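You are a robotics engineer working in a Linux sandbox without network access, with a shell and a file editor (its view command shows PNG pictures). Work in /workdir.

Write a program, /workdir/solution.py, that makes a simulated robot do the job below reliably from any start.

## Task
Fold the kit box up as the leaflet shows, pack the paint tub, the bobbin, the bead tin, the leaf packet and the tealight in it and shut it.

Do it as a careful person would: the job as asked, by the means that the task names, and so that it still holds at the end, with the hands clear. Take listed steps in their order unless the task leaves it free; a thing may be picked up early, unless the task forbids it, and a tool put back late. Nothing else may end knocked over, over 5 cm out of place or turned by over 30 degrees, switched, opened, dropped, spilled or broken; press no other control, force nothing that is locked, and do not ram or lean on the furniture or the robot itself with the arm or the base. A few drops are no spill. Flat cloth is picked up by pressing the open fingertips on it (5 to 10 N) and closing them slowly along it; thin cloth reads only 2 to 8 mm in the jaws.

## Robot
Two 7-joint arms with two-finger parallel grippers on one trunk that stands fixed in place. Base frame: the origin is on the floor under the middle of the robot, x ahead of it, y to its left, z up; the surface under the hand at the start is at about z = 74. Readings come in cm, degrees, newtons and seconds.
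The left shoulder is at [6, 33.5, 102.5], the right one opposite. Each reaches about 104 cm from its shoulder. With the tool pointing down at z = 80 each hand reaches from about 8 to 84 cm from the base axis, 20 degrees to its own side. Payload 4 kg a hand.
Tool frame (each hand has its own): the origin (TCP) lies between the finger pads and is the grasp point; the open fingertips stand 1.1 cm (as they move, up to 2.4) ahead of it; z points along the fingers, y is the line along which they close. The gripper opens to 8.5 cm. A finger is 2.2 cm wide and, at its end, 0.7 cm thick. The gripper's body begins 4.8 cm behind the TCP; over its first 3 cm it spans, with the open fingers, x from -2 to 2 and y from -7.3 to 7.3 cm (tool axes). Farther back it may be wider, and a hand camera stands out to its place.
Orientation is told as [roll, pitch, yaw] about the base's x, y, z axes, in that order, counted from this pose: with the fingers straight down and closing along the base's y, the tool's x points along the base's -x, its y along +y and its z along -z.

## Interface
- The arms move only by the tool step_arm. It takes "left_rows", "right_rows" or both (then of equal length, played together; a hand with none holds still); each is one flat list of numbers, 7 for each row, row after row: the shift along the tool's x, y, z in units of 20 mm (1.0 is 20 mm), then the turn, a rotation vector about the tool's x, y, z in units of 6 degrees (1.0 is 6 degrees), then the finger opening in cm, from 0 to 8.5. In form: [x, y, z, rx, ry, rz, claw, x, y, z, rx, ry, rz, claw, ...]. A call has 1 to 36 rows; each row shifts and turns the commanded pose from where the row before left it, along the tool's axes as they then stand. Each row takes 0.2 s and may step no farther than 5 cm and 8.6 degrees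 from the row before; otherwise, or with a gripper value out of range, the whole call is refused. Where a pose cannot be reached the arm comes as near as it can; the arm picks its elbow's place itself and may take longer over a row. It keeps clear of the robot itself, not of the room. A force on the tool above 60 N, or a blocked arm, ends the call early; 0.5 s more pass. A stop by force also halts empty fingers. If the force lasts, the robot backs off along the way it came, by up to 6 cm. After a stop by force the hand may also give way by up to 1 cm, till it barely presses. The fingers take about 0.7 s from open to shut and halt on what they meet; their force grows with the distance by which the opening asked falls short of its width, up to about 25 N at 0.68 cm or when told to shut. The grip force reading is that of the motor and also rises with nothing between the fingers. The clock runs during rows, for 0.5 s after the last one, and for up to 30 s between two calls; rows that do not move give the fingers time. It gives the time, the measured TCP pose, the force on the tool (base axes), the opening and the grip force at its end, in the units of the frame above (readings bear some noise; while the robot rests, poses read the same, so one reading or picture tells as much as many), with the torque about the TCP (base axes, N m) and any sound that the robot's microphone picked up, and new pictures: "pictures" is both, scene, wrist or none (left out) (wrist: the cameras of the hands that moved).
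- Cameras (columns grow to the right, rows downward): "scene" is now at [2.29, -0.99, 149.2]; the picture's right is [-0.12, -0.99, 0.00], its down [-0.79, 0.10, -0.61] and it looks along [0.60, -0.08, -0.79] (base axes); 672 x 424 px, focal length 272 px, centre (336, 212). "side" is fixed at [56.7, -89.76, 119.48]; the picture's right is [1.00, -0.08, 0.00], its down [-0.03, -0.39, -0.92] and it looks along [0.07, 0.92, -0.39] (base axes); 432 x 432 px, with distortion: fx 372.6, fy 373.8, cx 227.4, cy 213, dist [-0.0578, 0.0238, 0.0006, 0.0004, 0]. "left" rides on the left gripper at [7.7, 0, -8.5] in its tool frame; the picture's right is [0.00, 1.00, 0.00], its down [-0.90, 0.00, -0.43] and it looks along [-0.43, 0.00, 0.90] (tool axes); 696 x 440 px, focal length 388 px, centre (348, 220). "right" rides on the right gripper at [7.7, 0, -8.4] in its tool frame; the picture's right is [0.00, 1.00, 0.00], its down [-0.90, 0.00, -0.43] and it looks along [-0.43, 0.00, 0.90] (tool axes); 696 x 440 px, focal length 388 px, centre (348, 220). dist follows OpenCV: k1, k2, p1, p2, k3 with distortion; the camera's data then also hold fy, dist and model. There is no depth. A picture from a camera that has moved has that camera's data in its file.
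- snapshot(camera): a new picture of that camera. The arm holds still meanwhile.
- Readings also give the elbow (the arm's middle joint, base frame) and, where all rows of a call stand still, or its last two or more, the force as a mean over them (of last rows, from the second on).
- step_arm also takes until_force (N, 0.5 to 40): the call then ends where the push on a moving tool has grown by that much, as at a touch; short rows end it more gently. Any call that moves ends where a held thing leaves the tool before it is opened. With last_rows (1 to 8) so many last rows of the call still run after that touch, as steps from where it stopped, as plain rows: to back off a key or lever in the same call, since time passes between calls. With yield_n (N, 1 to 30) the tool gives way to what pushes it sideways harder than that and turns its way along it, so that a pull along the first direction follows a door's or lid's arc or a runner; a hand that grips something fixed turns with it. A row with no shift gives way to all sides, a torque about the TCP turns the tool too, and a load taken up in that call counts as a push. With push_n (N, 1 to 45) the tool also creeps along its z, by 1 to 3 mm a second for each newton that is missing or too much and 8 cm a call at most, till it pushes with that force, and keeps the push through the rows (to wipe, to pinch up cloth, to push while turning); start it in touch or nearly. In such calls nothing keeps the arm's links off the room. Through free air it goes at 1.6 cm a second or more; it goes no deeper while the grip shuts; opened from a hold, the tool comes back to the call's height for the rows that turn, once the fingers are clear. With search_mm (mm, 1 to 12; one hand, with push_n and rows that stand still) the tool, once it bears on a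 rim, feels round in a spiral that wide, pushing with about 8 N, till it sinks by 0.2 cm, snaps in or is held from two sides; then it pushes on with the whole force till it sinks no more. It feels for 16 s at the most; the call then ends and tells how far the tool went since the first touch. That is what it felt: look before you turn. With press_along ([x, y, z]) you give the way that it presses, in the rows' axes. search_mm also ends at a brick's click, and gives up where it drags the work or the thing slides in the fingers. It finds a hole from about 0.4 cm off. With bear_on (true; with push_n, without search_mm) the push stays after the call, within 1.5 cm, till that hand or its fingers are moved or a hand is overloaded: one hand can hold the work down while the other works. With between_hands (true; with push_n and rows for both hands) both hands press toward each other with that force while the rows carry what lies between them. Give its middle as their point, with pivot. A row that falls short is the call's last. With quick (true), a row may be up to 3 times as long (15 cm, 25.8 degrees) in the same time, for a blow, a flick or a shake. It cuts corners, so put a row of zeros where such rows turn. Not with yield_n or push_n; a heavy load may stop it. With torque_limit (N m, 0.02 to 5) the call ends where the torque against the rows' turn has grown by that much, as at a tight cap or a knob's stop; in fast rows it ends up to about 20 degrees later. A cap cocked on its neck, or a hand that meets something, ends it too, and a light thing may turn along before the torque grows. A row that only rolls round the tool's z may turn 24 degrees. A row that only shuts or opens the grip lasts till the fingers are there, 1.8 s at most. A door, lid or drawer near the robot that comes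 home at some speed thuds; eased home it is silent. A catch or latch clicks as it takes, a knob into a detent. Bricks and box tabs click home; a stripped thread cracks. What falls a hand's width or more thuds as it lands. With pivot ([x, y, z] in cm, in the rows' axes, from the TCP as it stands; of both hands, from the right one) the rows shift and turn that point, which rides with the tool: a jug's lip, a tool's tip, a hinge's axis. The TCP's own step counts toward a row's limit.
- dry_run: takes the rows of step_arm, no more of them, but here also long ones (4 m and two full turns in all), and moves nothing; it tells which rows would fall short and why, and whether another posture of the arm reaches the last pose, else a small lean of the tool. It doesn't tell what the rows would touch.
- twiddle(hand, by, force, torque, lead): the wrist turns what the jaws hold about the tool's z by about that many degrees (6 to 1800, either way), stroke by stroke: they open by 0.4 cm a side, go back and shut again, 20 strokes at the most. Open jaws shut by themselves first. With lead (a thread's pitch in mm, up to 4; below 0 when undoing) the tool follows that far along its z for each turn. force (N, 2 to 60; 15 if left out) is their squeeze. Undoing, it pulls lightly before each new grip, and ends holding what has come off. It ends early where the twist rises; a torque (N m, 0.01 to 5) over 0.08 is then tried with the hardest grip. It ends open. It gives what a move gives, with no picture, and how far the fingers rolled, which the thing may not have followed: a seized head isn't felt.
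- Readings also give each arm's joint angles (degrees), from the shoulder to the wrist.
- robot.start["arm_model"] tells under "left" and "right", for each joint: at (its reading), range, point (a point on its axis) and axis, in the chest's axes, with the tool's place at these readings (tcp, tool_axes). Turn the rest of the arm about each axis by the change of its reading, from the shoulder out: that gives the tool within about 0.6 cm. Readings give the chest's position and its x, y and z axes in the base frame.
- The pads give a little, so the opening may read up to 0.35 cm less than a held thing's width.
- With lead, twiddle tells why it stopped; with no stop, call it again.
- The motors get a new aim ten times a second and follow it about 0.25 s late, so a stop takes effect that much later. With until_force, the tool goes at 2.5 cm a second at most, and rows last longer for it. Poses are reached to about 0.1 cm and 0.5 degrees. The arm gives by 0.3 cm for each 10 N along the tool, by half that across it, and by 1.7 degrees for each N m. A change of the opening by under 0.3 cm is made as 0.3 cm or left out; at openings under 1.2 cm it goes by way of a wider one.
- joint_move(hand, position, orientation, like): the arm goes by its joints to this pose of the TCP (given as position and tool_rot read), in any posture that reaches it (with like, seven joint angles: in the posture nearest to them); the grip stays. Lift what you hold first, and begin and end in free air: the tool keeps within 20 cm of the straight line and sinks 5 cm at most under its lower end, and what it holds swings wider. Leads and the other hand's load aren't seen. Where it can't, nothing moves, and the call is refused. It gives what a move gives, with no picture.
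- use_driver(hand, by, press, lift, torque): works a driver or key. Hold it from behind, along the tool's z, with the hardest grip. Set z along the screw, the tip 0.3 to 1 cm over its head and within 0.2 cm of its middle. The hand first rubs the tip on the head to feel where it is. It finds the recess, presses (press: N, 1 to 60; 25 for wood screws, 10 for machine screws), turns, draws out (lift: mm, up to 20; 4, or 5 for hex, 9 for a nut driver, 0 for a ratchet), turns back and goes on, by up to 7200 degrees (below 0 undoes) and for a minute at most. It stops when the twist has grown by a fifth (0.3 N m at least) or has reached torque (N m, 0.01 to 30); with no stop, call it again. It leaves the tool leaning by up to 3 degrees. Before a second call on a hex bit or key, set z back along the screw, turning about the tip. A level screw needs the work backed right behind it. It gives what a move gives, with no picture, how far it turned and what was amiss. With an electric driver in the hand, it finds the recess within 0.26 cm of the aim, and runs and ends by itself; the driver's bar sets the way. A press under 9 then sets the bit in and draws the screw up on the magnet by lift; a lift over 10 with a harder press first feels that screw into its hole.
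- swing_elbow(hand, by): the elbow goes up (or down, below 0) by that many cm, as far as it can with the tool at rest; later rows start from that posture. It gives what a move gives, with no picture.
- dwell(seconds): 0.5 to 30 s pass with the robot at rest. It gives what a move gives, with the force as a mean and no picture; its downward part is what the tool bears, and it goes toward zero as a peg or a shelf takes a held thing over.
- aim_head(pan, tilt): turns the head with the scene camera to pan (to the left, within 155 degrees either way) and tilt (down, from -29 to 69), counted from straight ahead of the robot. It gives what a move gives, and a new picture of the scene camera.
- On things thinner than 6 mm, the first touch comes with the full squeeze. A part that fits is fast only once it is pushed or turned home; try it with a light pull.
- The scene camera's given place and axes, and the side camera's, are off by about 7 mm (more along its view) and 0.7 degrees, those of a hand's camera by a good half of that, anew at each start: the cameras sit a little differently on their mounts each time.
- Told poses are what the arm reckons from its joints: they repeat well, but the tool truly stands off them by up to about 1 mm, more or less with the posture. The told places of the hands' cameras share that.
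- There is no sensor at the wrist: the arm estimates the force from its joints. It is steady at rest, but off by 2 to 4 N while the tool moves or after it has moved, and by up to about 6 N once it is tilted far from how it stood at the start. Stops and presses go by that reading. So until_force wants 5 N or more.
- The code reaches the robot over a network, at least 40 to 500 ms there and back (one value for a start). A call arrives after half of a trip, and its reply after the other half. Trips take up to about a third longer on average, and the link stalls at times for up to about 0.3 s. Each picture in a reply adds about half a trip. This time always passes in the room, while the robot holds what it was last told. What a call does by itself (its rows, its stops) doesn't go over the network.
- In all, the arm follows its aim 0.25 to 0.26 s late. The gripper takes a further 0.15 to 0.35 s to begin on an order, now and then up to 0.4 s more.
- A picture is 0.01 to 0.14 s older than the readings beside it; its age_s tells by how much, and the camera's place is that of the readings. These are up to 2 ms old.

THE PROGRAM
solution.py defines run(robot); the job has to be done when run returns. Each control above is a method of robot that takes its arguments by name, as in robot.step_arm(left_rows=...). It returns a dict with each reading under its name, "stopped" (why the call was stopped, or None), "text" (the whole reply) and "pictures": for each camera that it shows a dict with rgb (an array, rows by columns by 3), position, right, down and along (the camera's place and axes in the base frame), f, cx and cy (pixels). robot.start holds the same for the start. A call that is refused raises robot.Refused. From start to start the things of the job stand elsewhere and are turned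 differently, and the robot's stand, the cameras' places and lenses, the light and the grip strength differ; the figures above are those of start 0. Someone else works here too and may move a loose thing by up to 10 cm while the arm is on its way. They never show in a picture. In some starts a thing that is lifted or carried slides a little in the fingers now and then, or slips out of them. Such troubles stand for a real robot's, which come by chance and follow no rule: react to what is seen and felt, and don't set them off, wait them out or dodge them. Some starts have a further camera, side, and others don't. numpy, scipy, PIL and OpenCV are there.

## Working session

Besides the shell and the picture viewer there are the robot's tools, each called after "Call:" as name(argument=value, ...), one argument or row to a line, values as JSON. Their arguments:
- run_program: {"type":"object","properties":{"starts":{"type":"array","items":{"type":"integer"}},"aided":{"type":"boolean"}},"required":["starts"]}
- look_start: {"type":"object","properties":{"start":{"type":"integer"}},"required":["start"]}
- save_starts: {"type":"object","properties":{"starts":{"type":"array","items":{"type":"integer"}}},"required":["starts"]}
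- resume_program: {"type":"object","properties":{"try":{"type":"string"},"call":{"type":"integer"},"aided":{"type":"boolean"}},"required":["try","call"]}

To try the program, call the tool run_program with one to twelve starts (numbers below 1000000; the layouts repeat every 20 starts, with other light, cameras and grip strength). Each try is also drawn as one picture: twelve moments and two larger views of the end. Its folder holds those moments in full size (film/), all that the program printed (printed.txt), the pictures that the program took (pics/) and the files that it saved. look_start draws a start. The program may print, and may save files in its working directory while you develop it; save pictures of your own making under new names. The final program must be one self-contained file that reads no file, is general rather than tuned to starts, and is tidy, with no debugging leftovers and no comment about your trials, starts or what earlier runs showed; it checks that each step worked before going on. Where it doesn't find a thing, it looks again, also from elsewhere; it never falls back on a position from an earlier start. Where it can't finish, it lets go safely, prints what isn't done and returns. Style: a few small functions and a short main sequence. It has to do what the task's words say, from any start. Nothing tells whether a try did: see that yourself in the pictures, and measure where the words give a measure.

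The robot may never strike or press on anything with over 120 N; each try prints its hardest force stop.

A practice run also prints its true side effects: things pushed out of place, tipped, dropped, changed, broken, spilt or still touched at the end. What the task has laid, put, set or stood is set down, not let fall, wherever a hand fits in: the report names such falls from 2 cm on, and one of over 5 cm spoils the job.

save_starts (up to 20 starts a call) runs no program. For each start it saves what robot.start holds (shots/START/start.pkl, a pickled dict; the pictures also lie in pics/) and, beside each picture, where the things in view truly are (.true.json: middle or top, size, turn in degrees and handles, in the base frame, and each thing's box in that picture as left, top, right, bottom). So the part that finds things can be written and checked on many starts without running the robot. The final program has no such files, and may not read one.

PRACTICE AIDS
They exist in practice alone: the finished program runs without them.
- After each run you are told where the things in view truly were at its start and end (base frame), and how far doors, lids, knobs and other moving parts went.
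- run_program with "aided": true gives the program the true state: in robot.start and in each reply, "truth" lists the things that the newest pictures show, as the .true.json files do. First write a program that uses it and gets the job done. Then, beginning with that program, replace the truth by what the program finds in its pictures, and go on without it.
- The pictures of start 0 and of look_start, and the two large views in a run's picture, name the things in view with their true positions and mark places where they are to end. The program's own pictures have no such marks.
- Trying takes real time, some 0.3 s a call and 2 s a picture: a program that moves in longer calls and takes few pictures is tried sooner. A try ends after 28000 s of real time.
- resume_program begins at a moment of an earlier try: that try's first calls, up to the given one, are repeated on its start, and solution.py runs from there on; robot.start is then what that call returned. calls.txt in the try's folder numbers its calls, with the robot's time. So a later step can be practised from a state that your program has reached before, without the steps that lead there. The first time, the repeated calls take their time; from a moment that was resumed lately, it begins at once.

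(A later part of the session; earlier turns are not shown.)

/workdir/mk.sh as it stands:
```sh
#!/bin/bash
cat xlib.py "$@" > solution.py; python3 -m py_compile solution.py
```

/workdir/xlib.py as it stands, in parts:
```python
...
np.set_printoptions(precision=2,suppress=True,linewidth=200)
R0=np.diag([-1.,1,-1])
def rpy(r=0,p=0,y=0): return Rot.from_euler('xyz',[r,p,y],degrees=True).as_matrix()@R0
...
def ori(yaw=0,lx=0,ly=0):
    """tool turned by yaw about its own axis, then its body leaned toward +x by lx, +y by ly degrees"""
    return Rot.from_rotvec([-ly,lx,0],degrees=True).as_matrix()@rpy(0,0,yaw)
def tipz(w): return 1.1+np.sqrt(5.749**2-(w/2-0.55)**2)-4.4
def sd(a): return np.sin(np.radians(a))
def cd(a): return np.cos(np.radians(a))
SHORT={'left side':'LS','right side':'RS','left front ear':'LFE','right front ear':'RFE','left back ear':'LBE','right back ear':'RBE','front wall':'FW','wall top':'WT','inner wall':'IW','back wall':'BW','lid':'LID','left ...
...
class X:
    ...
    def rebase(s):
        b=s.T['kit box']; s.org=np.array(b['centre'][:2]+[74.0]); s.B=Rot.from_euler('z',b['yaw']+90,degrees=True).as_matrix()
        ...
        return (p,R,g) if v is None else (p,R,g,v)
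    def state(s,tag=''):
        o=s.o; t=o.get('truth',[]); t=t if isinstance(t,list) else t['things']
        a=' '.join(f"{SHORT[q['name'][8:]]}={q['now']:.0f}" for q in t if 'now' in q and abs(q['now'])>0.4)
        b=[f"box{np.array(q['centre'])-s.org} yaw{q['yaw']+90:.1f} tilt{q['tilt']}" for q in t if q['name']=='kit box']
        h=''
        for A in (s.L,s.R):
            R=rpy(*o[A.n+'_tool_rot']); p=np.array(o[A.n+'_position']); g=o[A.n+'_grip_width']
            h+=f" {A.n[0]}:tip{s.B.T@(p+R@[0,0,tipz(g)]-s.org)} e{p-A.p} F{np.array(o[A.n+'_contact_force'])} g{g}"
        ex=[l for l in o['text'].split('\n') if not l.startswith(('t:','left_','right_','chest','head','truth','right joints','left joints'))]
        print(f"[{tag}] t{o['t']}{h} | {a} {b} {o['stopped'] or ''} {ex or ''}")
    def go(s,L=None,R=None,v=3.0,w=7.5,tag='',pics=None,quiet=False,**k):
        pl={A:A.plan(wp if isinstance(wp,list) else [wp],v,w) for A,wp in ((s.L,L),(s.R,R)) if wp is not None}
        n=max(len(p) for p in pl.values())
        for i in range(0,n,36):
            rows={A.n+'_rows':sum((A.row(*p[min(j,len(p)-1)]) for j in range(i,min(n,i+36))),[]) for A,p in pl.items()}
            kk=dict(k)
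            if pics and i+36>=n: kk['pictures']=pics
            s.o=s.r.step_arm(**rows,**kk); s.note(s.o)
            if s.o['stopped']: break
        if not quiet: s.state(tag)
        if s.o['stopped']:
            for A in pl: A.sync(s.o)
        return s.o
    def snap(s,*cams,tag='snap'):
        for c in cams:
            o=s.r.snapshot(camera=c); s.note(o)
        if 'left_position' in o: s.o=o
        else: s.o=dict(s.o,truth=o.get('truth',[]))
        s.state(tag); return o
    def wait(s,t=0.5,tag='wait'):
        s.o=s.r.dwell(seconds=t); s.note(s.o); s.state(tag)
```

Call:
run_program(
  starts=[9],
  aided=true,
)

```text
start 9: the program ran to its end; ended at 34 s after 23 calls; force stops 0; side effects: kit box is still touched; picture: runs/003_start9/film.png
truly, at the start (base frame, cm): kit box middle [52.5, -18.0, 74.1], turned -90.0 degrees; paint tub middle [61.0, 16.0, 76.4], turned -90.0 degrees; kit box inside top [52.7, -18.0, 74.3], turned -90.0 degrees; bobbin middle [61.0, 6.0, 76.1], turned -90.0 degrees; bead tin middle [53.5, 11.0, 76.0], turned -90.0 degrees; leaf packet middle [46.0, 16.0, 75.9], turned -90.0 degrees; tealight middle [46.0, 5.5, 76.4], turned -90.0 degrees; kit box right side middle [52.5, -30.1, 74.1], turned to 0.0 degrees (shut 90.0, open 0.0); kit box right front ear middle [42.8, -30.1, 74.1], turned to -0.0 degrees (shut 90.0, open 0.0); goods work board middle [53.5, 11.0, 74.4], turned -90.0 degrees; kit box front wall middle [42.9, -18.0, 74.1], turned to -0.0 degrees (shut 90.0, open 0.0); kit box wall top middle [40.1, -18.0, 74.1], turned to -0.0 degrees (shut 90.0, open 0.0); kit box inner wall middle [37.4, -18.0, 74.1], turned to -0.0 degrees (shut 90.0, open 0.0); kit box right back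 ear middle [62.1, -30.1, 74.1], turned to 0.0 degrees (shut 90.0, open 0.0); kit box back wall middle [62.2, -18.0, 74.1], turned to -0.0 degrees (shut 90.0, open 0.0); kit box left side middle [52.5, -5.9, 74.1], turned to 0.0 degrees (shut 90.0, open 0.0)
truly, at the end (base frame, cm): kit box middle [52.6, -18.0, 74.1], turned -90.0 degrees; paint tub middle [61.0, 16.0, 76.4], turned -90.0 degrees; kit box inside top [52.7, -18.0, 74.3], turned -90.0 degrees; bobbin middle [61.0, 6.0, 76.1], turned -90.0 degrees; bead tin middle [53.5, 11.0, 76.0], turned -90.0 degrees; leaf packet middle [46.0, 16.0, 75.9], turned -90.0 degrees; tealight middle [46.0, 5.5, 76.4], turned -90.0 degrees; kit box right side middle [52.6, -30.1, 74.2], turned to 0.0 degrees (shut 90.0, open 0.0); kit box left side middle [52.6, -5.9, 74.2], turned to 0.0 degrees (shut 90.0, open 0.0); kit box front wall middle [42.9, -18.0, 74.2], turned to 0.0 degrees (shut 90.0, open 0.0); kit box back wall middle [62.2, -18.0, 74.1], turned to 0.0 degrees (shut 90.0, open 0.0); kit box right back ear middle [62.1, -30.1, 74.2], turned to 0.0 degrees (shut 90.0, open 0.0); kit box right front ear middle [42.8, -30.1, 74.2], turned to 0.0 degrees (shut 90.0, open 0.0); kit box left back ear middle [62.1, -5.9, 74.2], turned to 0.0 degrees (shut 90.0, open 0.0); kit box wall top middle [40.1, -18.0, 74.2], turned to -0.0 degrees (shut 90.0, open 0.0); kit box left front ear middle [42.8, -5.9, 74.2], turned to 0.0 degrees (shut 90.0, open 0.0)
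truly, parts that move: kit box right side turns from 90 (shut) to 0 (open) degrees: 0 at the start, 0 to 0 on the way, 0 at the end; kit box right front ear turns from 90 (shut) to 0 (open) degrees: -0 at the start, -0 to -0 on the way, 0 at the end; kit box front wall turns from 90 (shut) to 0 (open) degrees: -0 at the start, -0 to -0 on the way, 0 at the end; kit box wall top turns from 90 (shut) to 0 (open) degrees: -0 at the start, -0 to -0 on the way, -0 at the end; kit box inner wall turns from 90 (shut) to 0 (open) degrees: -0 at the start, -0 to -0 on the way, -0 at the end; kit box right back ear turns from 90 (shut) to 0 (open) degrees: 0 at the start, 0 to 0 on the way, 0 at the end; kit box back wall turns from 90 (shut) to 0 (open) degrees: -0 at the start, -0 to -0 on the way, 0 at the end; kit box left side turns from 90 (shut) to 0 (open) degrees: 0 at the start, 0 to 0 on the way, 0 at the end
22.3 l:tip[0.04 2.92 0.12] e[0.   0.   0.26] F[-0.6  0.5  4.7] g0.0 r:tip[  0.01 -16.96   0.96] e[ 0.03  0.   -0.04] F[1.4 0.  0.1] g0.0 |  ['box[0.1 0.  0.1] yaw0.0 tilt0']  
[wait] t23.6 l:tip[0.04 2.92 0.12] e[0.   0.   0.26] F[-0.7  0.5  4.6] g0.0 r:tip[  0.01 -16.96   0.96] e[ 0.03  0.   -0.04] F[ 1.4 -0.1  0.1] g0.0 |  ['box[0.1 0.  0.1] yaw0.0 tilt0']  
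[z0.3] t24.6 l:tip[0.04 2.92 0.12] e[0.   0.   0.26] F[-0.7  0.5  4.6] g0.0 r:tip[ -0.02 -16.08   0.24] e[-0.02 -0.07 -0.06] F[ 1.5 -0.8 -0.4] g0.0 |  ['box[0.1 0.  0.1] yaw0.0 tilt0']  
[z0.2] t25.6 l:tip[0.04 2.92 0.12] e[0.   0.   0.26] F[-0.6  0.4  4.7] g0.0 r:tip[  0.03 -16.04   0.17] e[ 0.02 -0.03 -0.03] F[ 1.8 -0.7 -0.6] g0.0 |  ['box[0.1 0.  0.1] yaw0.0 tilt0']  
[z0.1] t26.6 l:tip[0.04 2.92 0.12] e[0.   0.   0.26] F[-0.7  0.4  4.8] g0.0 r:tip[  0.03 -16.04   0.06] e[ 0.03 -0.03 -0.04] F[ 0.5 -0.8  0.2] g0.0 |  ['box[0.1 0.  0.1] yaw0.0 tilt0']  
[z0.05] t27.7 l:tip[0.04 2.91 0.12] e[ 0.   -0.01  0.26] F[-0.6  0.4  4.8] g0.0 r:tip[  0.05 -16.04   0.08] e[ 0.04 -0.03  0.03] F[ 0.5 -0.8  0.3] g0.0 |  ['box[0.1 0.  0.1] yaw0.0 tilt0']  
[z0] t28.7 l:tip[0.04 2.91 0.12] e[ 0.   -0.01  0.26] F[-0.5  0.3  4.7] g0.0 r:tip[  0.03 -16.05  -0.02] e[ 0.02 -0.04 -0.02] F[ 1.1 -1.2  0.6] g0.0 |  ['box[0.1 0.  0.1] yaw0.0 tilt0']  
[z-0.05] t29.7 l:tip[0.05 2.91 0.12] e[ 0.01 -0.01  0.26] F[-0.4  0.3  4.6] g0.0 r:tip[  0.03 -16.05  -0.02] e[ 0.02 -0.04  0.03] F[ 0.7 -1.2  2.3] g0.0 |  ['box[0.1 0.  0.1] yaw0.0 tilt0']  
[z-0.1] t30.7 l:tip[0.05 2.91 0.12] e[ 0.01 -0.01  0.26] F[-0.5  0.2  4.6] g0.0 r:tip[  0.02 -16.05  -0.02] e[ 0.02 -0.04  0.08] F[ 0.9 -1.4  2.9] g0.0 |  ['box[0.1 0.  0.1] yaw0.0 tilt0']  
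[z-0.15] t31.8 l:tip[0.05 2.91 0.13] e[ 0.01 -0.01  0.27] F[-0.4  0.3  4.5] g0.0 r:tip[  0.02 -16.05  -0.02] e[ 0.02 -0.04  0.13] F[ 0.2 -1.3  4.9] g0.0 |  ['box[0.1 0.  0.1] yaw0.0 tilt0']  
[z-0.2] t32.8 l:tip[0.05 2.91 0.13] e[ 0.01 -0.01  0.27] F[-0.4  0.2  4.5] g0.0 r:tip[  0.02 -16.05  -0.02] e[ 0.02 -0.04  0.18] F[ 0.2 -1.3  4.9] g0.0 |  ['box[0.1 0.  0.1] yaw0.0 tilt0']  
[z-0.3] t33.9 l:tip[0.05 2.91 0.13] e[ 0.01 -0.01  0.27] F[-0.3  0.2  4.5] g0.0 r:tip[  0.02 -16.05  -0.02] e[ 0.02 -0.04  0.28] F[-0.5 -1.4  6.9] g0.0 |  ['box[0.1 0.  0.1] yaw0.0 tilt0']  
[snap] t33.9 l:tip[0.05 2.91 0.13] e[ 0.01 -0.01  0.27] F[-0.3  0.2  4.5] g0.0 r:tip[  0.02 -16.05  -0.02] e[ 0.02 -0.04  0.28] F[-0.5 -1.4  6.9] g0.0 |  ['box[0.1 0.  0.1] yaw0.0 tilt0']  
['stopped', 'text', 'taken', 'truth', 'pictures']
```

```bash
cd /workdir; head -40 runs/003_start9/printed.txt | cut -c1-260
```

```text
<class 'list'>
[above] t3.9 l:tip[0.   2.92 3.  ] e[ 0.   -0.08 -0.  ] F[0.  0.1 0.1] g0.0 r:tip[  0.01 -16.99   2.99] e[ 0.    0.02 -0.01] F[1. 0. 0.] g0.0 |  ['box[0.  0.  0.1] yaw0.0 tilt0']  
[wait] t5.2 l:tip[0.   2.96 3.02] e[ 0.   -0.03  0.02] F[-0.1  0.1  0.1] g0.0 r:tip[  0.01 -16.98   2.98] e[ 0.    0.03 -0.02] F[ 0.9 -0.1 -0.1] g0.0 |  ['box[0.  0.  0.1] yaw0.0 tilt0']  
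[touch table] t9.6 l:tip[0.   2.96 3.01] e[ 0.   -0.03  0.01] F[-0.1  0.2  0. ] g0.0 r:tip[ -0.03 -16.96  -0.  ] e[-0.03  0.05  1.  ] F[0.2 0.1 0.9] g0.0 |  ['box[0.  0.  0.1] yaw0.0 tilt0'] stopped in row 18 (right hand): the force on the tool changed by as m
t: 9.6
left_position: [52.5, -14.4, 79.35]
left_tool_rot: [-15.2, -0.1, -0.1]
left_contact_force: [-0.1, 0.2, 0.0]
left_ft_torque: [0.01, -0.01, -0.01]
left_grip_width: 0.0
left_finger_force: 22.5
left_joint angles: [26.1, 59.4, -30.9, 67.2, 20.1, 48.4, 127.2]
left_elbow: [38.7, 17.71, 124.2]
right_position: [52.47, -34.95, 76.42]
right_tool_rot: [-0.2, -0.1, 0.0]
right_contact_force: [0.2, 0.1, 0.9]
right_ft_torque: [0.04, 0.01, 0.12]
right_grip_width: 0.0
right_finger_force: 20.6
right_joint angles: [-26.1, 50.1, -37.8, 101.6, 43.3, 43.8, 145.5]
right_elbow: [34.49, -47.7, 129.79]
right joints allow a turn about the tool's z of: [360.0, -50.0]
chest position: [0.01, -0.0, 102.47]
chest axes: [[1.0, 0.0, 0.0], [0.0, 1.0, 0.0], [0.0, 0.0, 1.0]]
head pan, tilt: [-6.3, 55.5]
stopped in row 18 (right hand): the force on the tool changed by as much as was asked; the commanded pose now lies on the row's line, as far along as the tool got
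[wait] t10.9 l:tip[0.   2.96 3.01] e[ 0.   -0.03  0.01] F[-0.1  0.3  0. ] g0.0 r:tip[ -0.   -16.98  -0.  ] e[ 0.02 -0.02  0.  ] F[ 0.5 -0.1  0.1] g0.0 |  ['box[0.  0.  0.1] yaw0.0 tilt0']  
[still] t12.3 l:tip[0.   2.96 3.01] e[ 0.   -0.03  0.01] F[-0.1  0.3  0. ] g0.0 r:tip[ -0.   -16.97  -0.  ] e[ 0.02 -0.01  0.  ] F[ 0.6 -0.1  0.2] g0.0 |  ['box[0.  0.  0.1] yaw0.0 tilt0']  
[up 1] t13.3 l:tip[0.   2.96 3.01] e[ 0.   -0.03  0.01] F[-0.1  0.2  0. ] g0.0 r:tip[  0.04 -16.96   1.  ] e[0.06 0.   0.  ] F[1.5 0.1 0.2] g0.0 |  ['box[0.  0.  0.1] yaw0.0 tilt0']  
[touch floor] t17.7 l:tip[0.03 2.93 0.16] e[ 0.03 -0.07  1.16] F[ 0.6 -1.   1.1] g0.0 r:tip[  0.01 -16.96   0.96] e[ 0.03  0.   -0.04] F[1.5 0.1 0.1] g0.0 |  ['box[0.  0.  0.1] yaw0.0 tilt0'] stopped in row 18 (left hand): the force on the tool changed by as m
[wait] t19.0 l:tip[0.03 2.92 0.17] e[0.   0.   0.01] F[ 0.6 -1.   0.9] g0.0 r:tip[  0.01 -16.96   0.96] e[ 0.03  0.   -0.04] F[1.4 0.  0. ] g0.0 |  ['box[0.  0.  0.1] yaw0.0 tilt0']  
[press] t20.0 l:tip[0.04 2.92 0.14] e[0.   0.   0.18] F[-0.1 -0.2  3.1] g0.0 r:tip[  0.01 -16.96   0.96] e[ 0.03  0.   -0.04] F[1.4 0.  0.1] g0.0 |  ['box[0.  0.  0.1] yaw0.0 tilt0']  
[wait] t21.3 l:tip[0.03 2.92 0.14] e[0.   0.   0.18] F[-0.1 -0.2  3.2] g0.0 r:tip[  0.01 -16.96   0.96] e[ 0.03  0.   -0.04] F[1.4 0.  0.1] g0.0 |  ['box[0.1 0.  0.1] yaw0.0 tilt0']  
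[press] t22.3 l:tip[0.04 2.92 0.12] e[0.   0.   0.26] F[-0.6  0.5  4.7] g0.0 r:tip[  0.01 -16.96   0.96] e[ 0.03  0.   -0.04] F[1.4 0.  0.1] g0.0 |  ['box[0.1 0.  0.1] yaw0.0 tilt0']  
[wait] t23.6 l:tip[0.04 2.92 0.12] e[0.   0.   0.26] F[-0.7  0.5  4.6] g0.0 r:tip[  0.01 -16.96   0.96] e[ 0.03  0.   -0.04] F[ 1.4 -0.1  0.1] g0.0 |  ['box[0.1 0.  0.1] yaw0.0 tilt0']  
[z0.3] t24.6 l:tip[0.04 2.92 0.12] e[0.   0.   0.26] F[-0.7  0.5  4.6] g0.0 r:tip[ -0.02 -16.08   0.24] e[-0.02 -0.07 -0.06] F[ 1.5 -0.8 -0.4] g0.0 |  ['box[0.1 0.  0.1] yaw0.0 tilt0']  
[z0.2] t25.6 l:tip[0.04 2.92 0.12] e[0.   0.   0.26] F[-0.6  0.4  4.7] g0.0 r:tip[  0.03 -16.04   0.17] e[ 0.02 -0.03 -0.03] F[ 1.8 -0.7 -0.6] g0.0 |  ['box[0.1 0.  0.1] yaw0.0 tilt0']  
[z0.1] t26.6 l:tip[0.04 2.92 0.12] e[0.   0.   0.26] F[-0.7  0.4  4.8] g0.0 r:tip[  0.03 -16.04   0.06] e[ 0.03 -0.03 -0.04] F[ 0.5 -0.8  0.2] g0.0 |  ['box[0.1 0.  0.1] yaw0.0 tilt0']  
[z0.05] t27.7 l:tip[0.04 2.91 0.12] e[ 0.   -0.01  0.26] F[-0.6  0.4  4.8] g0.0 r:tip[  0.05 -16.04   0.08] e[ 0.04 -0.03  0.03] F[ 0.5 -0.8  0.3] g0.0 |  ['box[0.1 0.  0.1] yaw0.0 tilt0']  
[z0] t28.7 l:tip[0.04 2.91 0.12] e[ 0.   -0.01  0.26] F[-0.5  0.3  4.7] g0.0 r:tip[  0.03 -16.05  -0.02] e[ 0.02 -0.04 -0.02] F[ 1.1 -1.2  0.6] g0.0 |  ['box[0.1 0.  0.1] yaw0.0 tilt0']  
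```

```bash
cd /workdir; python3 - <<'EOF'
s=open('xlib.py').read()
s=s.replace("R0=np.diag","def log(*a):\n    with open('log.txt','a') as f: print(*a,file=f)\nR0=np.diag",1)
a=s.index("    def state("); b=s.index("    def go(")
s=s[:a]+'''    def state(s,tag='',hands='lr'):
        o=s.o; t=o.get('truth',[])
        a=' '.join(f"{SHORT[q['name'][8:]]}={q['now']:.0f}" for q in t if 'now' in q and abs(q['now'])>0.4)
        f=lambda v,n=2:','.join(f'{c:.{n}f}' for c in v)
        b=''.join(f"box({f(np.array(q['centre'])-s.org,1)}) y{q['yaw']+90:.0f}"+(f" tilt{q['tilt']}" if q['tilt'] else '') for q in t if q['name']=='kit box')
        h=''
        for A in (s.L,s.R):
            if A.n[0] not in hands: continue
            R=rpy(*o[A.n+'_tool_rot']); p=np.array(o[A.n+'_position']); g=o[A.n+'_grip_width']
            e=np.linalg.norm(p-A.p)
            h+=f" {A.n[0].upper()}({f(s.B.T@(p+R@[0,0,tipz(g)]-s.org))})"+(f" e({f(p-A.p,1)})" if e>0.25 else '')+f" F({f(o[A.n+'_contact_force'],1)})"+(f" g{g}" if g>0.01 else '')
        ex=[l[:150] for l in o['text'].split('\\n') if not l.startswith(('t:','left_','right_','chest','head','truth','right joints','left joints','stopped'))]
        log(f"[{tag}] #{s.n}{h} | {a} {b} {(o['stopped'] or '')[:70]} {ex or ''}")
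'''+s[b:]
s=s.replace("s.T={};","s.n=0; s.T={};").replace("s.o=s.r.step_arm(**rows,**kk);","s.o=s.r.step_arm(**rows,**kk); s.n+=1;").replace("s.o=s.r.dwell(seconds=t);","s.o=s.r.dwell(seconds=t); s.n+=1;")
s=s.replace("if not quiet: s.state(tag)","if not quiet: s.state(tag,''.join(A.n[0] for A in pl))")
s=s.replace("s.state(tag); return o","s.state(tag,''); return o")
open('xlib.py','w').write(s)
EOF
cat > e2.py <<'EOF'
def run(robot):
    x=X(robot); T=x.tip
    for g,R,tag in [(0,ori(),'0')]+[(0,ori(0,0,-a),f'ly{a}') for a in (10,20,30,45)]+[(0,ori(0,a,0),f'lx{a}') for a in (10,20,30,45,60)]+[(8.5,ori(),'open'),(8.5,ori(0,0,-20),'open ly20'),(8.5,ori(0,0,-45),'open ly45'),(4,ori(),'g4')]:
        z0=5 if g else 1.5
        x.go(R=[(x.R.p+[0,0,3],x.R.R,g),T(0,-28,z0+2,R,g),T(0,-28,z0,R,g)],quiet=True)
        x.go(R=T(0,-28,-1,R,g),v=0.2,until_force=5,tag=tag)
    x.go(R=(x.R.p+[0,0,10],x.R.R,g))
    HL=ori(0,0,15); D=ori()
    x.go(L=T(0,3,3,HL),R=T(0,-17,3,D),tag='above')
    x.go(L=T(0,3,-0.3,HL),R=T(0,-16,0.03,D),v=0.5,tag='hold')
    for y in (-15.5,-15.3,-15.2,-15.1,-15.0,-14.9,-14.8):
        x.go(R=T(0,y,0.03,D),tag=f'y{y}')
    for a in range(5,50,5):
        x.go(R=T(0,-9.65-4.5*cd(a)-0.65,4.8*sd(a),D),v=0.2,tag=f'a{a}')
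    x.snap('side','right')
EOF
./mk.sh e2.py
```

```text
(no output)
```

Call:
run_program(
  starts=[9],
  aided=true,
)

```text
start 9: the program ran to its end; ended at 111 s after 49 calls; force stops 0; side effects: kit box is still touched; picture: runs/004_start9/film.png
truly, at the start (base frame, cm): kit box middle [52.5, -18.0, 74.1], turned -90.0 degrees; paint tub middle [61.0, 16.0, 76.4], turned -90.0 degrees; kit box inside top [52.7, -18.0, 74.3], turned -90.0 degrees; bobbin middle [61.0, 6.0, 76.1], turned -90.0 degrees; bead tin middle [53.5, 11.0, 76.0], turned -90.0 degrees; leaf packet middle [46.0, 16.0, 75.9], turned -90.0 degrees; tealight middle [46.0, 5.5, 76.4], turned -90.0 degrees; kit box right side middle [52.5, -30.1, 74.1], turned to 0.0 degrees (shut 90.0, open 0.0); kit box right front ear middle [42.8, -30.1, 74.1], turned to -0.0 degrees (shut 90.0, open 0.0); goods work board middle [53.5, 11.0, 74.4], turned -90.0 degrees; kit box front wall middle [42.9, -18.0, 74.1], turned to -0.0 degrees (shut 90.0, open 0.0); kit box wall top middle [40.1, -18.0, 74.1], turned to -0.0 degrees (shut 90.0, open 0.0); kit box inner wall middle [37.4, -18.0, 74.1], turned to -0.0 degrees (shut 90.0, open 0.0); kit box right back ear middle [62.1, -30.1, 74.1], turned to 0.0 degrees (shut 90.0, open 0.0); kit box back wall middle [62.2, -18.0, 74.1], turned to -0.0 degrees (shut 90.0, open 0.0); kit box left side middle [52.5, -5.9, 74.1], turned to 0.0 degrees (shut 90.0, open 0.0)
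truly, at the end (base frame, cm): kit box middle [52.6, -17.9, 74.1], turned -90.0 degrees; paint tub middle [61.0, 16.0, 76.4], turned -90.0 degrees; kit box inside top [52.7, -17.9, 74.3], turned -90.0 degrees; bobbin middle [61.0, 6.0, 76.1], turned -90.0 degrees; bead tin middle [53.5, 11.0, 76.0], turned -90.0 degrees; leaf packet middle [46.0, 16.0, 75.9], turned -90.0 degrees; tealight middle [46.0, 5.5, 76.4], turned -90.0 degrees; kit box right side middle [52.6, -30.0, 74.2], turned to 0.0 degrees (shut 90.0, open 0.0); kit box left side middle [52.6, -5.8, 74.2], turned to 0.0 degrees (shut 90.0, open 0.0); kit box front wall middle [42.9, -17.9, 74.2], turned to 0.0 degrees (shut 90.0, open 0.0); kit box back wall middle [62.2, -17.9, 74.1], turned to 0.0 degrees (shut 90.0, open 0.0); kit box right front ear middle [42.8, -30.0, 74.2], turned to 0.0 degrees (shut 90.0, open 0.0); kit box right back ear middle [62.1, -30.0, 74.2], turned to 0.0 degrees (shut 90.0, open 0.0); kit box wall top middle [40.2, -17.9, 74.2], turned to -0.0 degrees (shut 90.0, open 0.0); kit box left back ear middle [62.2, -5.8, 74.2], turned to 0.0 degrees (shut 90.0, open 0.0); kit box left front ear middle [42.9, -5.8, 74.2], turned to 0.0 degrees (shut 90.0, open 0.0)
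truly, parts that move: kit box right side turns from 90 (shut) to 0 (open) degrees: 0 at the start, 0 to 8 on the way, 0 at the end; kit box right front ear turns from 90 (shut) to 0 (open) degrees: -0 at the start, -0 to -0 on the way, 0 at the end; kit box front wall turns from 90 (shut) to 0 (open) degrees: -0 at the start, -0 to -0 on the way, 0 at the end; kit box wall top turns from 90 (shut) to 0 (open) degrees: -0 at the start, -0 to -0 on the way, -0 at the end; kit box inner wall turns from 90 (shut) to 0 (open) degrees: -0 at the start, -0 to -0 on the way, -0 at the end; kit box right back ear turns from 90 (shut) to 0 (open) degrees: 0 at the start, 0 to 0 on the way, 0 at the end; kit box back wall turns from 90 (shut) to 0 (open) degrees: -0 at the start, -0 to -0 on the way, 0 at the end; kit box left side turns from 90 (shut) to 0 (open) degrees: 0 at the start, 0 to 0 on the way, 0 at the end
```

```bash
cd /workdir; cat $(ls -d runs/* | tail -1)/log.txt
```

```text
[0] #2 R(-0.06,-27.93,-0.03) e(-0.1,0.1,1.0) F(0.8,0.6,0.0) |  box(0.0,0.0,0.1) y0 stopped in row 10 (right hand): the force on the tool changed by as mu 
[ly10] #4 R(0.00,-27.99,0.04) e(0.0,0.0,1.0) F(0.6,0.4,0.5) |  box(0.0,0.0,0.1) y0 stopped in row 10 (right hand): the force on the tool changed by as mu 
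[ly20] #6 R(-0.01,-28.04,0.10) e(-0.0,-0.0,1.1) F(1.1,-0.1,0.2) |  box(0.0,0.0,0.1) y0 stopped in row 10 (right hand): the force on the tool changed by as mu 
[ly30] #8 R(-0.03,-28.01,0.17) e(-0.0,-0.0,1.2) F(0.2,-1.4,0.6) |  box(0.0,0.0,0.1) y0 stopped in row 9 (right hand): the force on the tool changed by as muc 
[ly45] #10 R(0.06,-28.04,0.31) e(0.1,-0.0,1.3) F(0.3,-0.8,0.8) |  box(0.0,0.0,0.1) y0 stopped in row 9 (right hand): the force on the tool changed by as muc 
[lx10] #12 R(0.01,-27.99,0.18) e(0.0,0.0,1.2) F(0.8,0.0,-0.6) |  box(0.0,0.0,0.1) y0 stopped in row 9 (right hand): the force on the tool changed by as muc 
[lx20] #14 R(-0.00,-27.92,0.35) e(-0.0,0.1,1.4) F(0.1,-0.9,-0.4) |  box(0.0,0.0,0.1) y0 stopped in row 8 (right hand): the force on the tool changed by as muc 
[lx30] #16 R(0.04,-28.08,0.53) e(0.0,-0.1,1.5) F(1.8,-1.0,-0.6) |  box(0.0,0.0,0.1) y0 stopped in row 8 (right hand): the force on the tool changed by as muc 
[lx45] #18 R(0.03,-27.93,0.94) e(-0.1,0.1,2.0) F(1.9,-0.2,-1.3) |  box(0.0,0.0,0.1) y0  
[lx60] #20 R(0.41,-27.83,1.45) e(-0.1,0.2,3.0) F(1.0,-1.4,-1.0) |  box(0.0,0.0,0.1) y0  
[open] #22 R(0.52,-27.96,1.45) e(0.2,0.0,2.4) F(0.2,-0.3,0.1) g8.48 |  box(0.0,0.0,0.1) y0  
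[open ly20] #24 R(0.53,-28.16,1.65) e(0.2,-0.1,2.6) F(-0.9,-3.3,3.5) g8.6 |  box(0.0,0.0,0.1) y0  
[open ly45] #26 R(0.13,-28.15,2.91) e(-0.1,-0.1,3.9) F(0.1,-1.4,2.4) g8.6 |  box(0.0,0.0,0.1) y0 stopped in row 26 (right hand): the force on the tool changed by as mu 
[g4] #28 R(-0.03,-27.79,0.00) e(-0.0,0.2,1.0) F(0.2,-0.5,0.5) g4.04 |  box(0.0,0.0,0.1) y0 stopped in row 28 (right hand): the force on the tool changed by as mu 
[] #29 R(-0.07,-27.82,9.96) F(0.8,-1.2,-0.2) g4.04 |  box(0.0,0.0,0.1) y0  
[above] #30 L(0.06,3.00,2.99) F(0.5,0.5,0.2) R(-0.08,-17.04,2.99) F(0.4,-1.7,-0.9) |  box(0.0,0.0,0.1) y0  
[hold] #31 L(0.02,2.93,0.13) e(0.0,-0.1,0.4) F(-1.2,-0.3,4.9) R(-0.02,-16.06,0.08) F(0.9,-1.2,-0.1) |  box(0.0,0.0,0.1) y0  
[y-15.5] #32 R(-0.10,-15.54,0.10) F(1.3,-1.7,0.0) |  box(0.0,0.0,0.1) y0  
[y-15.3] #33 R(-0.04,-15.33,-0.02) F(1.4,-1.3,-0.3) |  box(0.0,0.0,0.1) y0  
[y-15.2] #34 R(-0.05,-15.23,0.01) F(1.4,-1.4,-1.5) |  box(0.0,0.0,0.1) y0  
[y-15.1] #35 R(-0.04,-15.18,0.02) F(1.3,-2.6,-0.6) |  box(0.0,0.0,0.1) y0  
[y-15.0] #36 R(-0.04,-15.16,0.02) F(1.3,-4.0,-0.7) |  box(0.0,0.0,0.1) y0  
[y-14.9] #37 R(-0.05,-15.15,0.05) F(0.9,-5.0,-0.5) |  box(0.1,0.0,0.1) y0  
[y-14.8] #38 R(-0.05,-15.03,0.06) F(1.8,-5.3,-0.8) |  box(0.1,0.1,0.1) y0  
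[a5] #39 R(-0.05,-14.99,0.34) F(1.2,-3.9,-1.8) | RS=4 box(0.1,0.1,0.1) y0  
[a10] #40 R(-0.06,-14.96,0.74) F(1.6,-4.5,-2.7) | RS=8 box(0.1,0.1,0.2) y0  
[a15] #41 R(-0.08,-14.71,1.28) F(1.2,-0.7,-1.9) |  box(0.1,0.1,0.1) y0  
[a20] #42 R(-0.05,-14.60,1.66) F(2.1,-0.2,0.0) |  box(0.1,0.1,0.1) y0  
[a25] #43 R(-0.01,-14.43,2.06) F(-0.1,-0.7,-1.3) |  box(0.1,0.1,0.1) y0  
[a30] #44 R(-0.03,-14.23,2.40) F(1.7,-0.8,-0.5) |  box(0.1,0.1,0.1) y0  
[a35] #45 R(-0.05,-13.98,2.74) F(2.1,-0.8,-1.0) |  box(0.1,0.1,0.1) y0  
[a40] #46 R(-0.04,-13.75,3.05) F(1.2,-0.5,-1.0) |  box(0.1,0.1,0.1) y0  
[a45] #47 R(-0.06,-13.51,3.36) F(0.6,-0.9,-1.4) |  box(0.1,0.1,0.1) y0  
[snap] #47 |  box(0.1,0.1,0.1) y0  
```

```bash
cd /workdir; cat > e3.py <<'EOF'
def run(robot):
    x=X(robot); T=x.tip
    HL=ori(0,0,15)
    x.go(L=T(0,1,3,HL),R=T(0,-18,3,ori()),tag='above')
    x.go(L=T(0,1,-0.7,HL),v=0.5,tag='hold')
    for name,R,g,off in [('yaw0',ori(),0,0.7),('open',ori(),8.5,-4.25),('yaw90',ori(90),0,1.1)]:
        x.rebase()
        x.go(R=[T(0,-15.5-off,7,R,g),T(0,-15.5-off,1,R,g)] if g==0 else [T(0,-18,7,R,g),T(0,-15.5-off,3,R,g)],quiet=True)
        if g: x.go(L=T(0,5,3,HL),quiet=True); x.go(L=T(0,5,-0.7,HL),v=0.5,quiet=True); R=ori(0,0,-3)
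        x.go(R=T(0,-15.0-off,-0.05+(0.2 if g else 0),R,g),v=0.5,tag=name)
        for a in range(0,45,5):
            x.go(R=T(0,-9.65-4.25*cd(a)-off,4.6*sd(a)-0.05+(0.2 if g else 0),R,g),v=0.2,tag=f'a{a}')
        x.go(R=(x.R.p+[0,-2,1],x.R.R,g),tag='release')
        if x.T['kit box right side']['now']>5: break
    x.snap('side','right')
EOF
./mk.sh e3.py
```

```text
(no output)
```

Call:
run_program(
  starts=[9],
  aided=true,
)

```text
start 9: the program ran to its end; ended at 46 s after 30 calls; force stops 0; side effects: kit box is still touched; picture: runs/005_start9/film.png
truly, at the start (base frame, cm): kit box middle [52.5, -18.0, 74.1], turned -90.0 degrees; paint tub middle [61.0, 16.0, 76.4], turned -90.0 degrees; kit box inside top [52.7, -18.0, 74.3], turned -90.0 degrees; bobbin middle [61.0, 6.0, 76.1], turned -90.0 degrees; bead tin middle [53.5, 11.0, 76.0], turned -90.0 degrees; leaf packet middle [46.0, 16.0, 75.9], turned -90.0 degrees; tealight middle [46.0, 5.5, 76.4], turned -90.0 degrees; kit box right side middle [52.5, -30.1, 74.1], turned to 0.0 degrees (shut 90.0, open 0.0); kit box right front ear middle [42.8, -30.1, 74.1], turned to -0.0 degrees (shut 90.0, open 0.0); goods work board middle [53.5, 11.0, 74.4], turned -90.0 degrees; kit box front wall middle [42.9, -18.0, 74.1], turned to -0.0 degrees (shut 90.0, open 0.0); kit box wall top middle [40.1, -18.0, 74.1], turned to -0.0 degrees (shut 90.0, open 0.0); kit box inner wall middle [37.4, -18.0, 74.1], turned to -0.0 degrees (shut 90.0, open 0.0); kit box right back ear middle [62.1, -30.1, 74.1], turned to 0.0 degrees (shut 90.0, open 0.0); kit box back wall middle [62.2, -18.0, 74.1], turned to -0.0 degrees (shut 90.0, open 0.0); kit box left side middle [52.5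, -5.9, 74.1], turned to 0.0 degrees (shut 90.0, open 0.0)
truly, at the end (base frame, cm): kit box middle [52.6, -17.9, 74.1], turned -90.0 degrees; paint tub middle [61.0, 16.0, 76.4], turned -90.0 degrees; kit box inside top [52.8, -17.9, 74.3], turned -90.0 degrees; bobbin middle [61.0, 6.0, 76.1], turned -90.0 degrees; bead tin middle [53.5, 11.0, 76.0], turned -90.0 degrees; leaf packet middle [46.0, 16.0, 75.9], turned -90.0 degrees; tealight middle [46.0, 5.5, 76.4], turned -90.0 degrees; kit box right side middle [52.5, -30.0, 74.7], turned to 12.5 degrees (shut 90.0, open 0.0); kit box left side middle [52.7, -5.8, 74.2], turned to 0.0 degrees (shut 90.0, open 0.0); kit box right back ear middle [62.1, -30.0, 74.7], turned to 0.0 degrees (shut 90.0, open 0.0); kit box right front ear middle [42.8, -29.9, 74.7], turned to 0.0 degrees (shut 90.0, open 0.0); kit box back wall middle [62.2, -17.9, 74.1], turned to 0.0 degrees (shut 90.0, open 0.0); kit box front wall middle [43.0, -17.8, 74.2], turned to 0.0 degrees (shut 90.0, open 0.0); kit box left back ear middle [62.2, -5.8, 74.2], turned to 0.0 degrees (shut 90.0, open 0.0); kit box left front ear middle [42.9, -5.7, 74.2], turned to 0.0 degrees (shut 90.0, open 0.0); kit box wall top middle [40.2, -17.8, 74.2], turned to -0.0 degrees (shut 90.0, open 0.0)
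truly, parts that move: kit box right side turns from 90 (shut) to 0 (open) degrees: 0 at the start, 0 to 35.6 on the way, 12.5 at the end; kit box right front ear turns from 90 (shut) to 0 (open) degrees: -0 at the start, -0 to -0 on the way, 0 at the end; kit box front wall turns from 90 (shut) to 0 (open) degrees: -0 at the start, -0 to -0 on the way, 0 at the end; kit box wall top turns from 90 (shut) to 0 (open) degrees: -0 at the start, -0 to -0 on the way, -0 at the end; kit box inner wall turns from 90 (shut) to 0 (open) degrees: -0 at the start, -0 to -0 on the way, -0 at the end; kit box right back ear turns from 90 (shut) to 0 (open) degrees: 0 at the start, 0 to 0 on the way, 0 at the end; kit box back wall turns from 90 (shut) to 0 (open) degrees: -0 at the start, -0 to -0 on the way, 0 at the end; kit box left side turns from 90 (shut) to 0 (open) degrees: 0 at the start, 0 to 0 on the way, 0 at the end
```

```bash
cd /workdir; cat $(ls -d runs/* | tail -1)/log.txt
```

```text
[above] #1 L(-0.03,1.07,2.96) F(0.1,-0.7,-0.1) R(0.05,-18.02,3.00) F(1.0,0.4,-0.8) |  box(0.0,0.0,0.1) y0  
[hold] #2 L(0.07,0.98,0.11) e(0.1,-0.0,0.8) F(-2.5,2.4,11.3) |  box(0.1,-0.1,0.1) y0  
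[yaw0] #4 R(-0.02,-15.66,-0.02) F(0.8,-0.4,0.3) |  box(0.0,0.0,0.1) y0  
[a0] #5 R(0.12,-14.74,0.25) e(0.1,-0.1,0.3) F(1.3,-2.8,3.6) |  box(0.0,0.0,0.1) y0  
[a5] #6 R(0.04,-14.51,0.42) F(0.9,-0.6,0.5) |  box(0.0,0.0,0.1) y0  
[a10] #7 R(0.03,-14.53,0.78) F(0.0,-0.3,-1.4) |  box(0.0,0.0,0.1) y0  
[a15] #8 R(-0.00,-14.37,1.19) F(0.2,0.3,-1.6) |  box(0.0,0.0,0.1) y0  
[a20] #9 R(0.08,-14.34,1.58) F(1.2,-0.4,-1.2) |  box(0.0,0.0,0.1) y0  
[a25] #10 R(0.04,-14.13,1.93) F(0.2,-0.4,-1.7) |  box(0.0,0.0,0.1) y0  
[a30] #11 R(0.01,-13.98,2.32) F(0.2,-0.7,-0.3) |  box(0.0,0.0,0.1) y0  
[a35] #12 R(-0.01,-13.75,2.61) F(0.5,0.0,-1.1) |  box(0.0,0.0,0.1) y0  
[a40] #13 R(0.05,-13.54,2.92) F(0.0,-0.4,-0.6) |  box(0.0,0.0,0.1) y0  
[release] #14 R(-0.06,-15.54,3.94) F(0.9,-0.8,-0.2) |  box(0.0,0.0,0.1) y0  
[open] #18 R(0.02,-10.71,0.23) F(1.4,-1.6,0.2) g8.52 |  box(0.0,0.2,0.1) y0  
[a0] #19 R(0.05,-10.10,0.21) e(0.0,-0.4,0.1) F(1.3,-8.9,-0.6) g8.52 |  box(0.0,0.2,0.1) y0  
[a5] #20 R(0.04,-10.09,0.46) e(0.0,-0.4,-0.1) F(1.6,-8.6,-1.1) g8.52 | RS=3 box(0.0,0.2,0.1) y0  
[a10] #21 R(0.09,-10.02,0.88) e(0.1,-0.4,-0.1) F(2.1,-8.0,-3.0) g8.52 | RS=8 box(0.0,0.2,0.1) y0  
[a15] #22 R(0.05,-9.94,1.28) e(0.0,-0.4,-0.1) F(2.3,-7.5,-1.7) g8.52 | RS=12 box(0.0,0.2,0.1) y0  
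[a20] #23 R(0.01,-9.84,1.59) e(0.0,-0.4,-0.1) F(3.5,-7.7,-2.6) g8.52 | RS=16 box(0.0,0.2,0.1) y0  
[a25] #24 R(0.04,-9.74,1.95) e(0.0,-0.5,-0.2) F(2.0,-7.0,-2.5) g8.52 | RS=20 box(0.0,0.2,0.1) y0  
[a30] #25 R(0.02,-9.57,2.33) e(0.0,-0.5,-0.1) F(0.1,-6.7,-1.9) g8.52 | RS=26 box(0.0,0.2,0.1) y0  
[a35] #26 R(0.03,-9.35,2.73) e(0.0,-0.5,-0.1) F(2.9,-8.1,-0.4) g8.56 | RS=31 box(0.0,0.2,0.1) y0  
[a40] #27 R(0.02,-9.11,3.06) e(0.0,-0.4,-0.1) F(2.9,-8.7,0.3) g8.56 | RS=36 box(0.0,0.2,0.1) y0  
[release] #28 R(0.02,-10.59,4.06) F(1.8,-0.4,0.8) g8.48 | RS=12 box(0.0,0.2,0.1) y0  
[snap] #28 | RS=12 box(0.0,0.2,0.1) y0  
```

```bash
cd /workdir
cat > e4.py <<'EOF'
def run(robot):
    x=X(robot); T=x.tip
    HL=ori(0,0,20)
    g=4; R=ori(0,0,-7); off=(0,-g/2,0)
    P=lambda y,z,v=None:T(0,y,z,R,g,v,off)
    x.go(L=T(0,2,3,HL),R=P(-15.5,3),tag='above')
    x.go(L=T(0,2,-0.8,HL),R=P(-15.2,0.0),v=0.5,tag='hold')
    x.go(R=[P(-9.65-4.25*cd(a),4.6*sd(a)) for a in range(0,50,5)],v=0.3,tag='lift')
    for a in (60,75,90,105,115,125):
        h=3.4
        y=-9.65-(4.85*cd(a) if a<90 else h*cd(a)/sd(a))-0.125+0.25
        x.go(R=P(y,h),v=0.5,tag=f'push{a}')
        x.wait(1,'held')
        x.go(R=P(y-3,h),v=0.5,tag='release')
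        if a in(90,125): x.wait(20,'wait20')
    x.go(R=P(y-3,8))
    x.snap('side','right')
EOF
./mk.sh e4.py
```

```text
(no output)
```

Call:
run_program(
  starts=[9],
  aided=true,
)

```text
start 9: the program ran to its end; ended at 93 s after 26 calls; force stops 0; side effects: kit box is still touched; picture: runs/006_start9/film.png
truly, at the start (base frame, cm): kit box middle [52.5, -18.0, 74.1], turned -90.0 degrees; paint tub middle [61.0, 16.0, 76.4], turned -90.0 degrees; kit box inside top [52.7, -18.0, 74.3], turned -90.0 degrees; bobbin middle [61.0, 6.0, 76.1], turned -90.0 degrees; bead tin middle [53.5, 11.0, 76.0], turned -90.0 degrees; leaf packet middle [46.0, 16.0, 75.9], turned -90.0 degrees; tealight middle [46.0, 5.5, 76.4], turned -90.0 degrees; kit box right side middle [52.5, -30.1, 74.1], turned to 0.0 degrees (shut 90.0, open 0.0); kit box right front ear middle [42.8, -30.1, 74.1], turned to -0.0 degrees (shut 90.0, open 0.0); goods work board middle [53.5, 11.0, 74.4], turned -90.0 degrees; kit box front wall middle [42.9, -18.0, 74.1], turned to -0.0 degrees (shut 90.0, open 0.0); kit box wall top middle [40.1, -18.0, 74.1], turned to -0.0 degrees (shut 90.0, open 0.0); kit box inner wall middle [37.4, -18.0, 74.1], turned to -0.0 degrees (shut 90.0, open 0.0); kit box right back ear middle [62.1, -30.1, 74.1], turned to 0.0 degrees (shut 90.0, open 0.0); kit box back wall middle [62.2, -18.0, 74.1], turned to -0.0 degrees (shut 90.0, open 0.0); kit box left side middle [52.5, -5.9, 74.1], turned to 0.0 degrees (shut 90.0, open 0.0)
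truly, at the end (base frame, cm): kit box middle [52.7, -18.0, 74.1], turned -90.0 degrees; paint tub middle [61.0, 16.0, 76.4], turned -90.0 degrees; kit box inside top [52.8, -18.0, 74.3], turned -90.0 degrees; bobbin middle [61.0, 6.0, 76.1], turned -90.0 degrees; bead tin middle [53.5, 11.0, 76.0], turned -90.0 degrees; leaf packet middle [46.0, 16.0, 75.9], turned -90.0 degrees; tealight middle [46.0, 5.5, 76.4], turned -90.0 degrees; kit box left side middle [52.7, -5.9, 74.2], turned to 0.0 degrees (shut 90.0, open 0.0); kit box right side middle [52.6, -29.9, 75.1], turned to 22.2 degrees (shut 90.0, open 0.0); kit box front wall middle [43.0, -18.0, 74.2], turned to 0.0 degrees (shut 90.0, open 0.0); kit box back wall middle [62.3, -18.1, 74.1], turned to 0.0 degrees (shut 90.0, open 0.0); kit box wall top middle [40.2, -17.9, 74.2], turned to -0.0 degrees (shut 90.0, open 0.0); kit box left back ear middle [62.3, -6.0, 74.2], turned to 0.0 degrees (shut 90.0, open 0.0); kit box left front ear middle [43.0, -5.9, 74.2], turned to 0.0 degrees (shut 90.0, open 0.0); kit box right front ear middle [42.9, -29.9, 75.1], turned to -0.0 degrees (shut 90.0, open 0.0); kit box right back ear middle [62.2, -30.0, 75.1], turned to 0.0 degrees (shut 90.0, open 0.0)
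truly, parts that move: kit box right side turns from 90 (shut) to 0 (open) degrees: 0 at the start, 0 to 47.7 on the way, 22.2 at the end; kit box right front ear turns from 90 (shut) to 0 (open) degrees: -0 at the start, -0 to -0 on the way, -0 at the end; kit box front wall turns from 90 (shut) to 0 (open) degrees: -0 at the start, -0 to -0 on the way, 0 at the end; kit box wall top turns from 90 (shut) to 0 (open) degrees: -0 at the start, -0 to -0 on the way, -0 at the end; kit box inner wall turns from 90 (shut) to 0 (open) degrees: -0 at the start, -0 to -0 on the way, -0 at the end; kit box right back ear turns from 90 (shut) to 0 (open) degrees: 0 at the start, 0 to 0 on the way, 0 at the end; kit box back wall turns from 90 (shut) to 0 (open) degrees: -0 at the start, -0 to -0 on the way, 0 at the end; kit box left side turns from 90 (shut) to 0 (open) degrees: 0 at the start, 0 to 0 on the way, 0 at the end
```

```bash
cd /workdir; cat $(ls -d runs/* | tail -1)/log.txt
```

```text
[above] #1 L(-0.06,1.96,2.92) F(-0.1,-0.2,0.2) R(-0.00,-13.48,3.25) F(0.6,-0.1,-0.7) g4.0 |  box(0.0,0.0,0.1) y0  
[hold] #2 L(0.01,1.86,0.12) e(0.0,-0.1,0.9) F(-3.7,3.1,13.4) R(-0.01,-13.12,0.28) F(2.2,-0.2,0.7) g4.0 |  box(0.0,0.0,0.1) y0  
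[lift] #3 R(-0.02,-11.10,3.55) e(-0.0,-0.4,0.0) F(-0.1,-6.5,0.2) g4.12 | RS=41 box(0.1,0.1,0.1) y0  
[push60] #4 R(0.02,-10.66,3.91) e(0.0,-0.7,0.2) F(0.2,-9.8,4.0) g4.16 | RS=47 box(0.1,0.1,0.1) y0  
[held] #5 L(0.08,1.88,0.10) e(0.1,-0.1,0.9) F(-3.2,3.7,13.5) R(0.03,-10.63,3.93) e(0.0,-0.6,0.3) F(0.2,-9.5,4.1) g4.16 | RS=48 box(0.1,0.1,0.1) y0  
[release] #6 R(-0.08,-12.93,3.66) F(0.4,-0.9,-1.7) g4.0 | RS=22 box(0.1,0.1,0.1) y0  
[push75] #7 R(-0.01,-8.74,3.66) F(0.4,-0.8,-0.2) g4.0 | RS=22 box(0.1,0.1,0.1) y0  
[held] #8 L(0.10,1.86,0.10) e(0.1,-0.1,0.9) F(-3.1,3.2,13.3) R(-0.01,-8.76,3.67) F(0.3,-0.8,-0.3) g4.0 | RS=22 box(0.1,0.1,0.1) y0  
[release] #9 R(-0.00,-11.77,3.65) F(1.3,-0.3,-0.2) g4.0 | RS=22 box(0.1,0.1,0.1) y0  
[push90] #10 R(-0.00,-7.48,3.62) F(0.6,-0.9,-0.9) g4.0 | RS=22 box(0.1,0.1,0.1) y0  
[held] #11 L(0.11,1.84,0.10) e(0.1,-0.1,0.9) F(-2.8,2.8,13.1) R(-0.00,-7.49,3.64) F(0.6,-0.7,-1.0) g4.0 | RS=22 box(0.1,0.1,0.1) y0  
[release] #12 R(0.03,-10.54,3.59) F(0.6,0.3,-0.6) g4.0 | RS=22 box(0.1,0.1,0.1) y0  
[wait20] #13 L(0.14,1.80,0.11) e(0.1,-0.2,0.9) F(-2.3,2.1,12.7) R(0.03,-10.53,3.57) F(0.5,0.4,-0.6) g4.0 | RS=22 box(0.1,0.0,0.1) y0  
[push105] #14 R(-0.01,-6.60,3.58) F(1.1,-0.8,-0.6) g4.0 | RS=22 box(0.1,0.0,0.1) y0  
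[held] #15 L(0.14,1.80,0.11) e(0.1,-0.2,0.9) F(-2.3,1.9,12.7) R(-0.01,-6.61,3.58) F(1.0,-0.9,-0.6) g4.0 | RS=22 box(0.1,0.0,0.1) y0  
[release] #16 R(-0.01,-9.61,3.57) F(0.5,1.1,-0.6) g4.0 | RS=22 box(0.1,0.0,0.1) y0  
[push115] #17 R(-0.06,-5.91,3.54) F(1.7,-0.7,-1.1) g4.0 | RS=22 box(0.1,0.0,0.1) y0  
[held] #18 L(0.15,1.79,0.11) e(0.1,-0.2,0.9) F(-2.1,1.8,12.5) R(-0.06,-5.92,3.55) F(1.7,-0.8,-1.0) g4.0 | RS=22 box(0.1,0.0,0.1) y0  
[release] #19 R(0.02,-8.97,3.57) F(0.3,-0.1,-1.4) g4.0 | RS=22 box(0.1,0.0,0.1) y0  
[push125] #20 R(0.03,-5.54,3.60) e(0.0,-0.4,-0.0) F(0.9,-6.3,1.1) g3.92 | RS=22 box(0.2,0.0,0.1) y0  
[held] #21 L(0.15,1.79,0.10) e(0.1,-0.2,0.9) F(-1.7,2.9,12.4) R(0.02,-5.53,3.59) e(0.0,-0.4,-0.1) F(1.1,-6.3,1.3) g3.92 | RS=22 box(0.2,0.0,0.1) y0  
[release] #22 R(0.04,-8.19,3.56) F(1.6,0.0,-0.4) g4.0 | RS=22 box(0.2,0.0,0.1) y0  
[wait20] #23 L(0.16,1.77,0.11) e(0.1,-0.2,0.9) F(-0.6,1.6,12.3) R(0.04,-8.17,3.54) F(1.7,-0.2,-0.3) g4.0 | RS=22 box(0.2,0.0,0.1) y0  
[] #24 R(-0.02,-8.14,8.09) F(1.0,-0.2,-0.4) g4.0 | RS=22 box(0.2,0.0,0.1) y0  
[snap] #24 | RS=22 box(0.2,0.0,0.1) y0  
```

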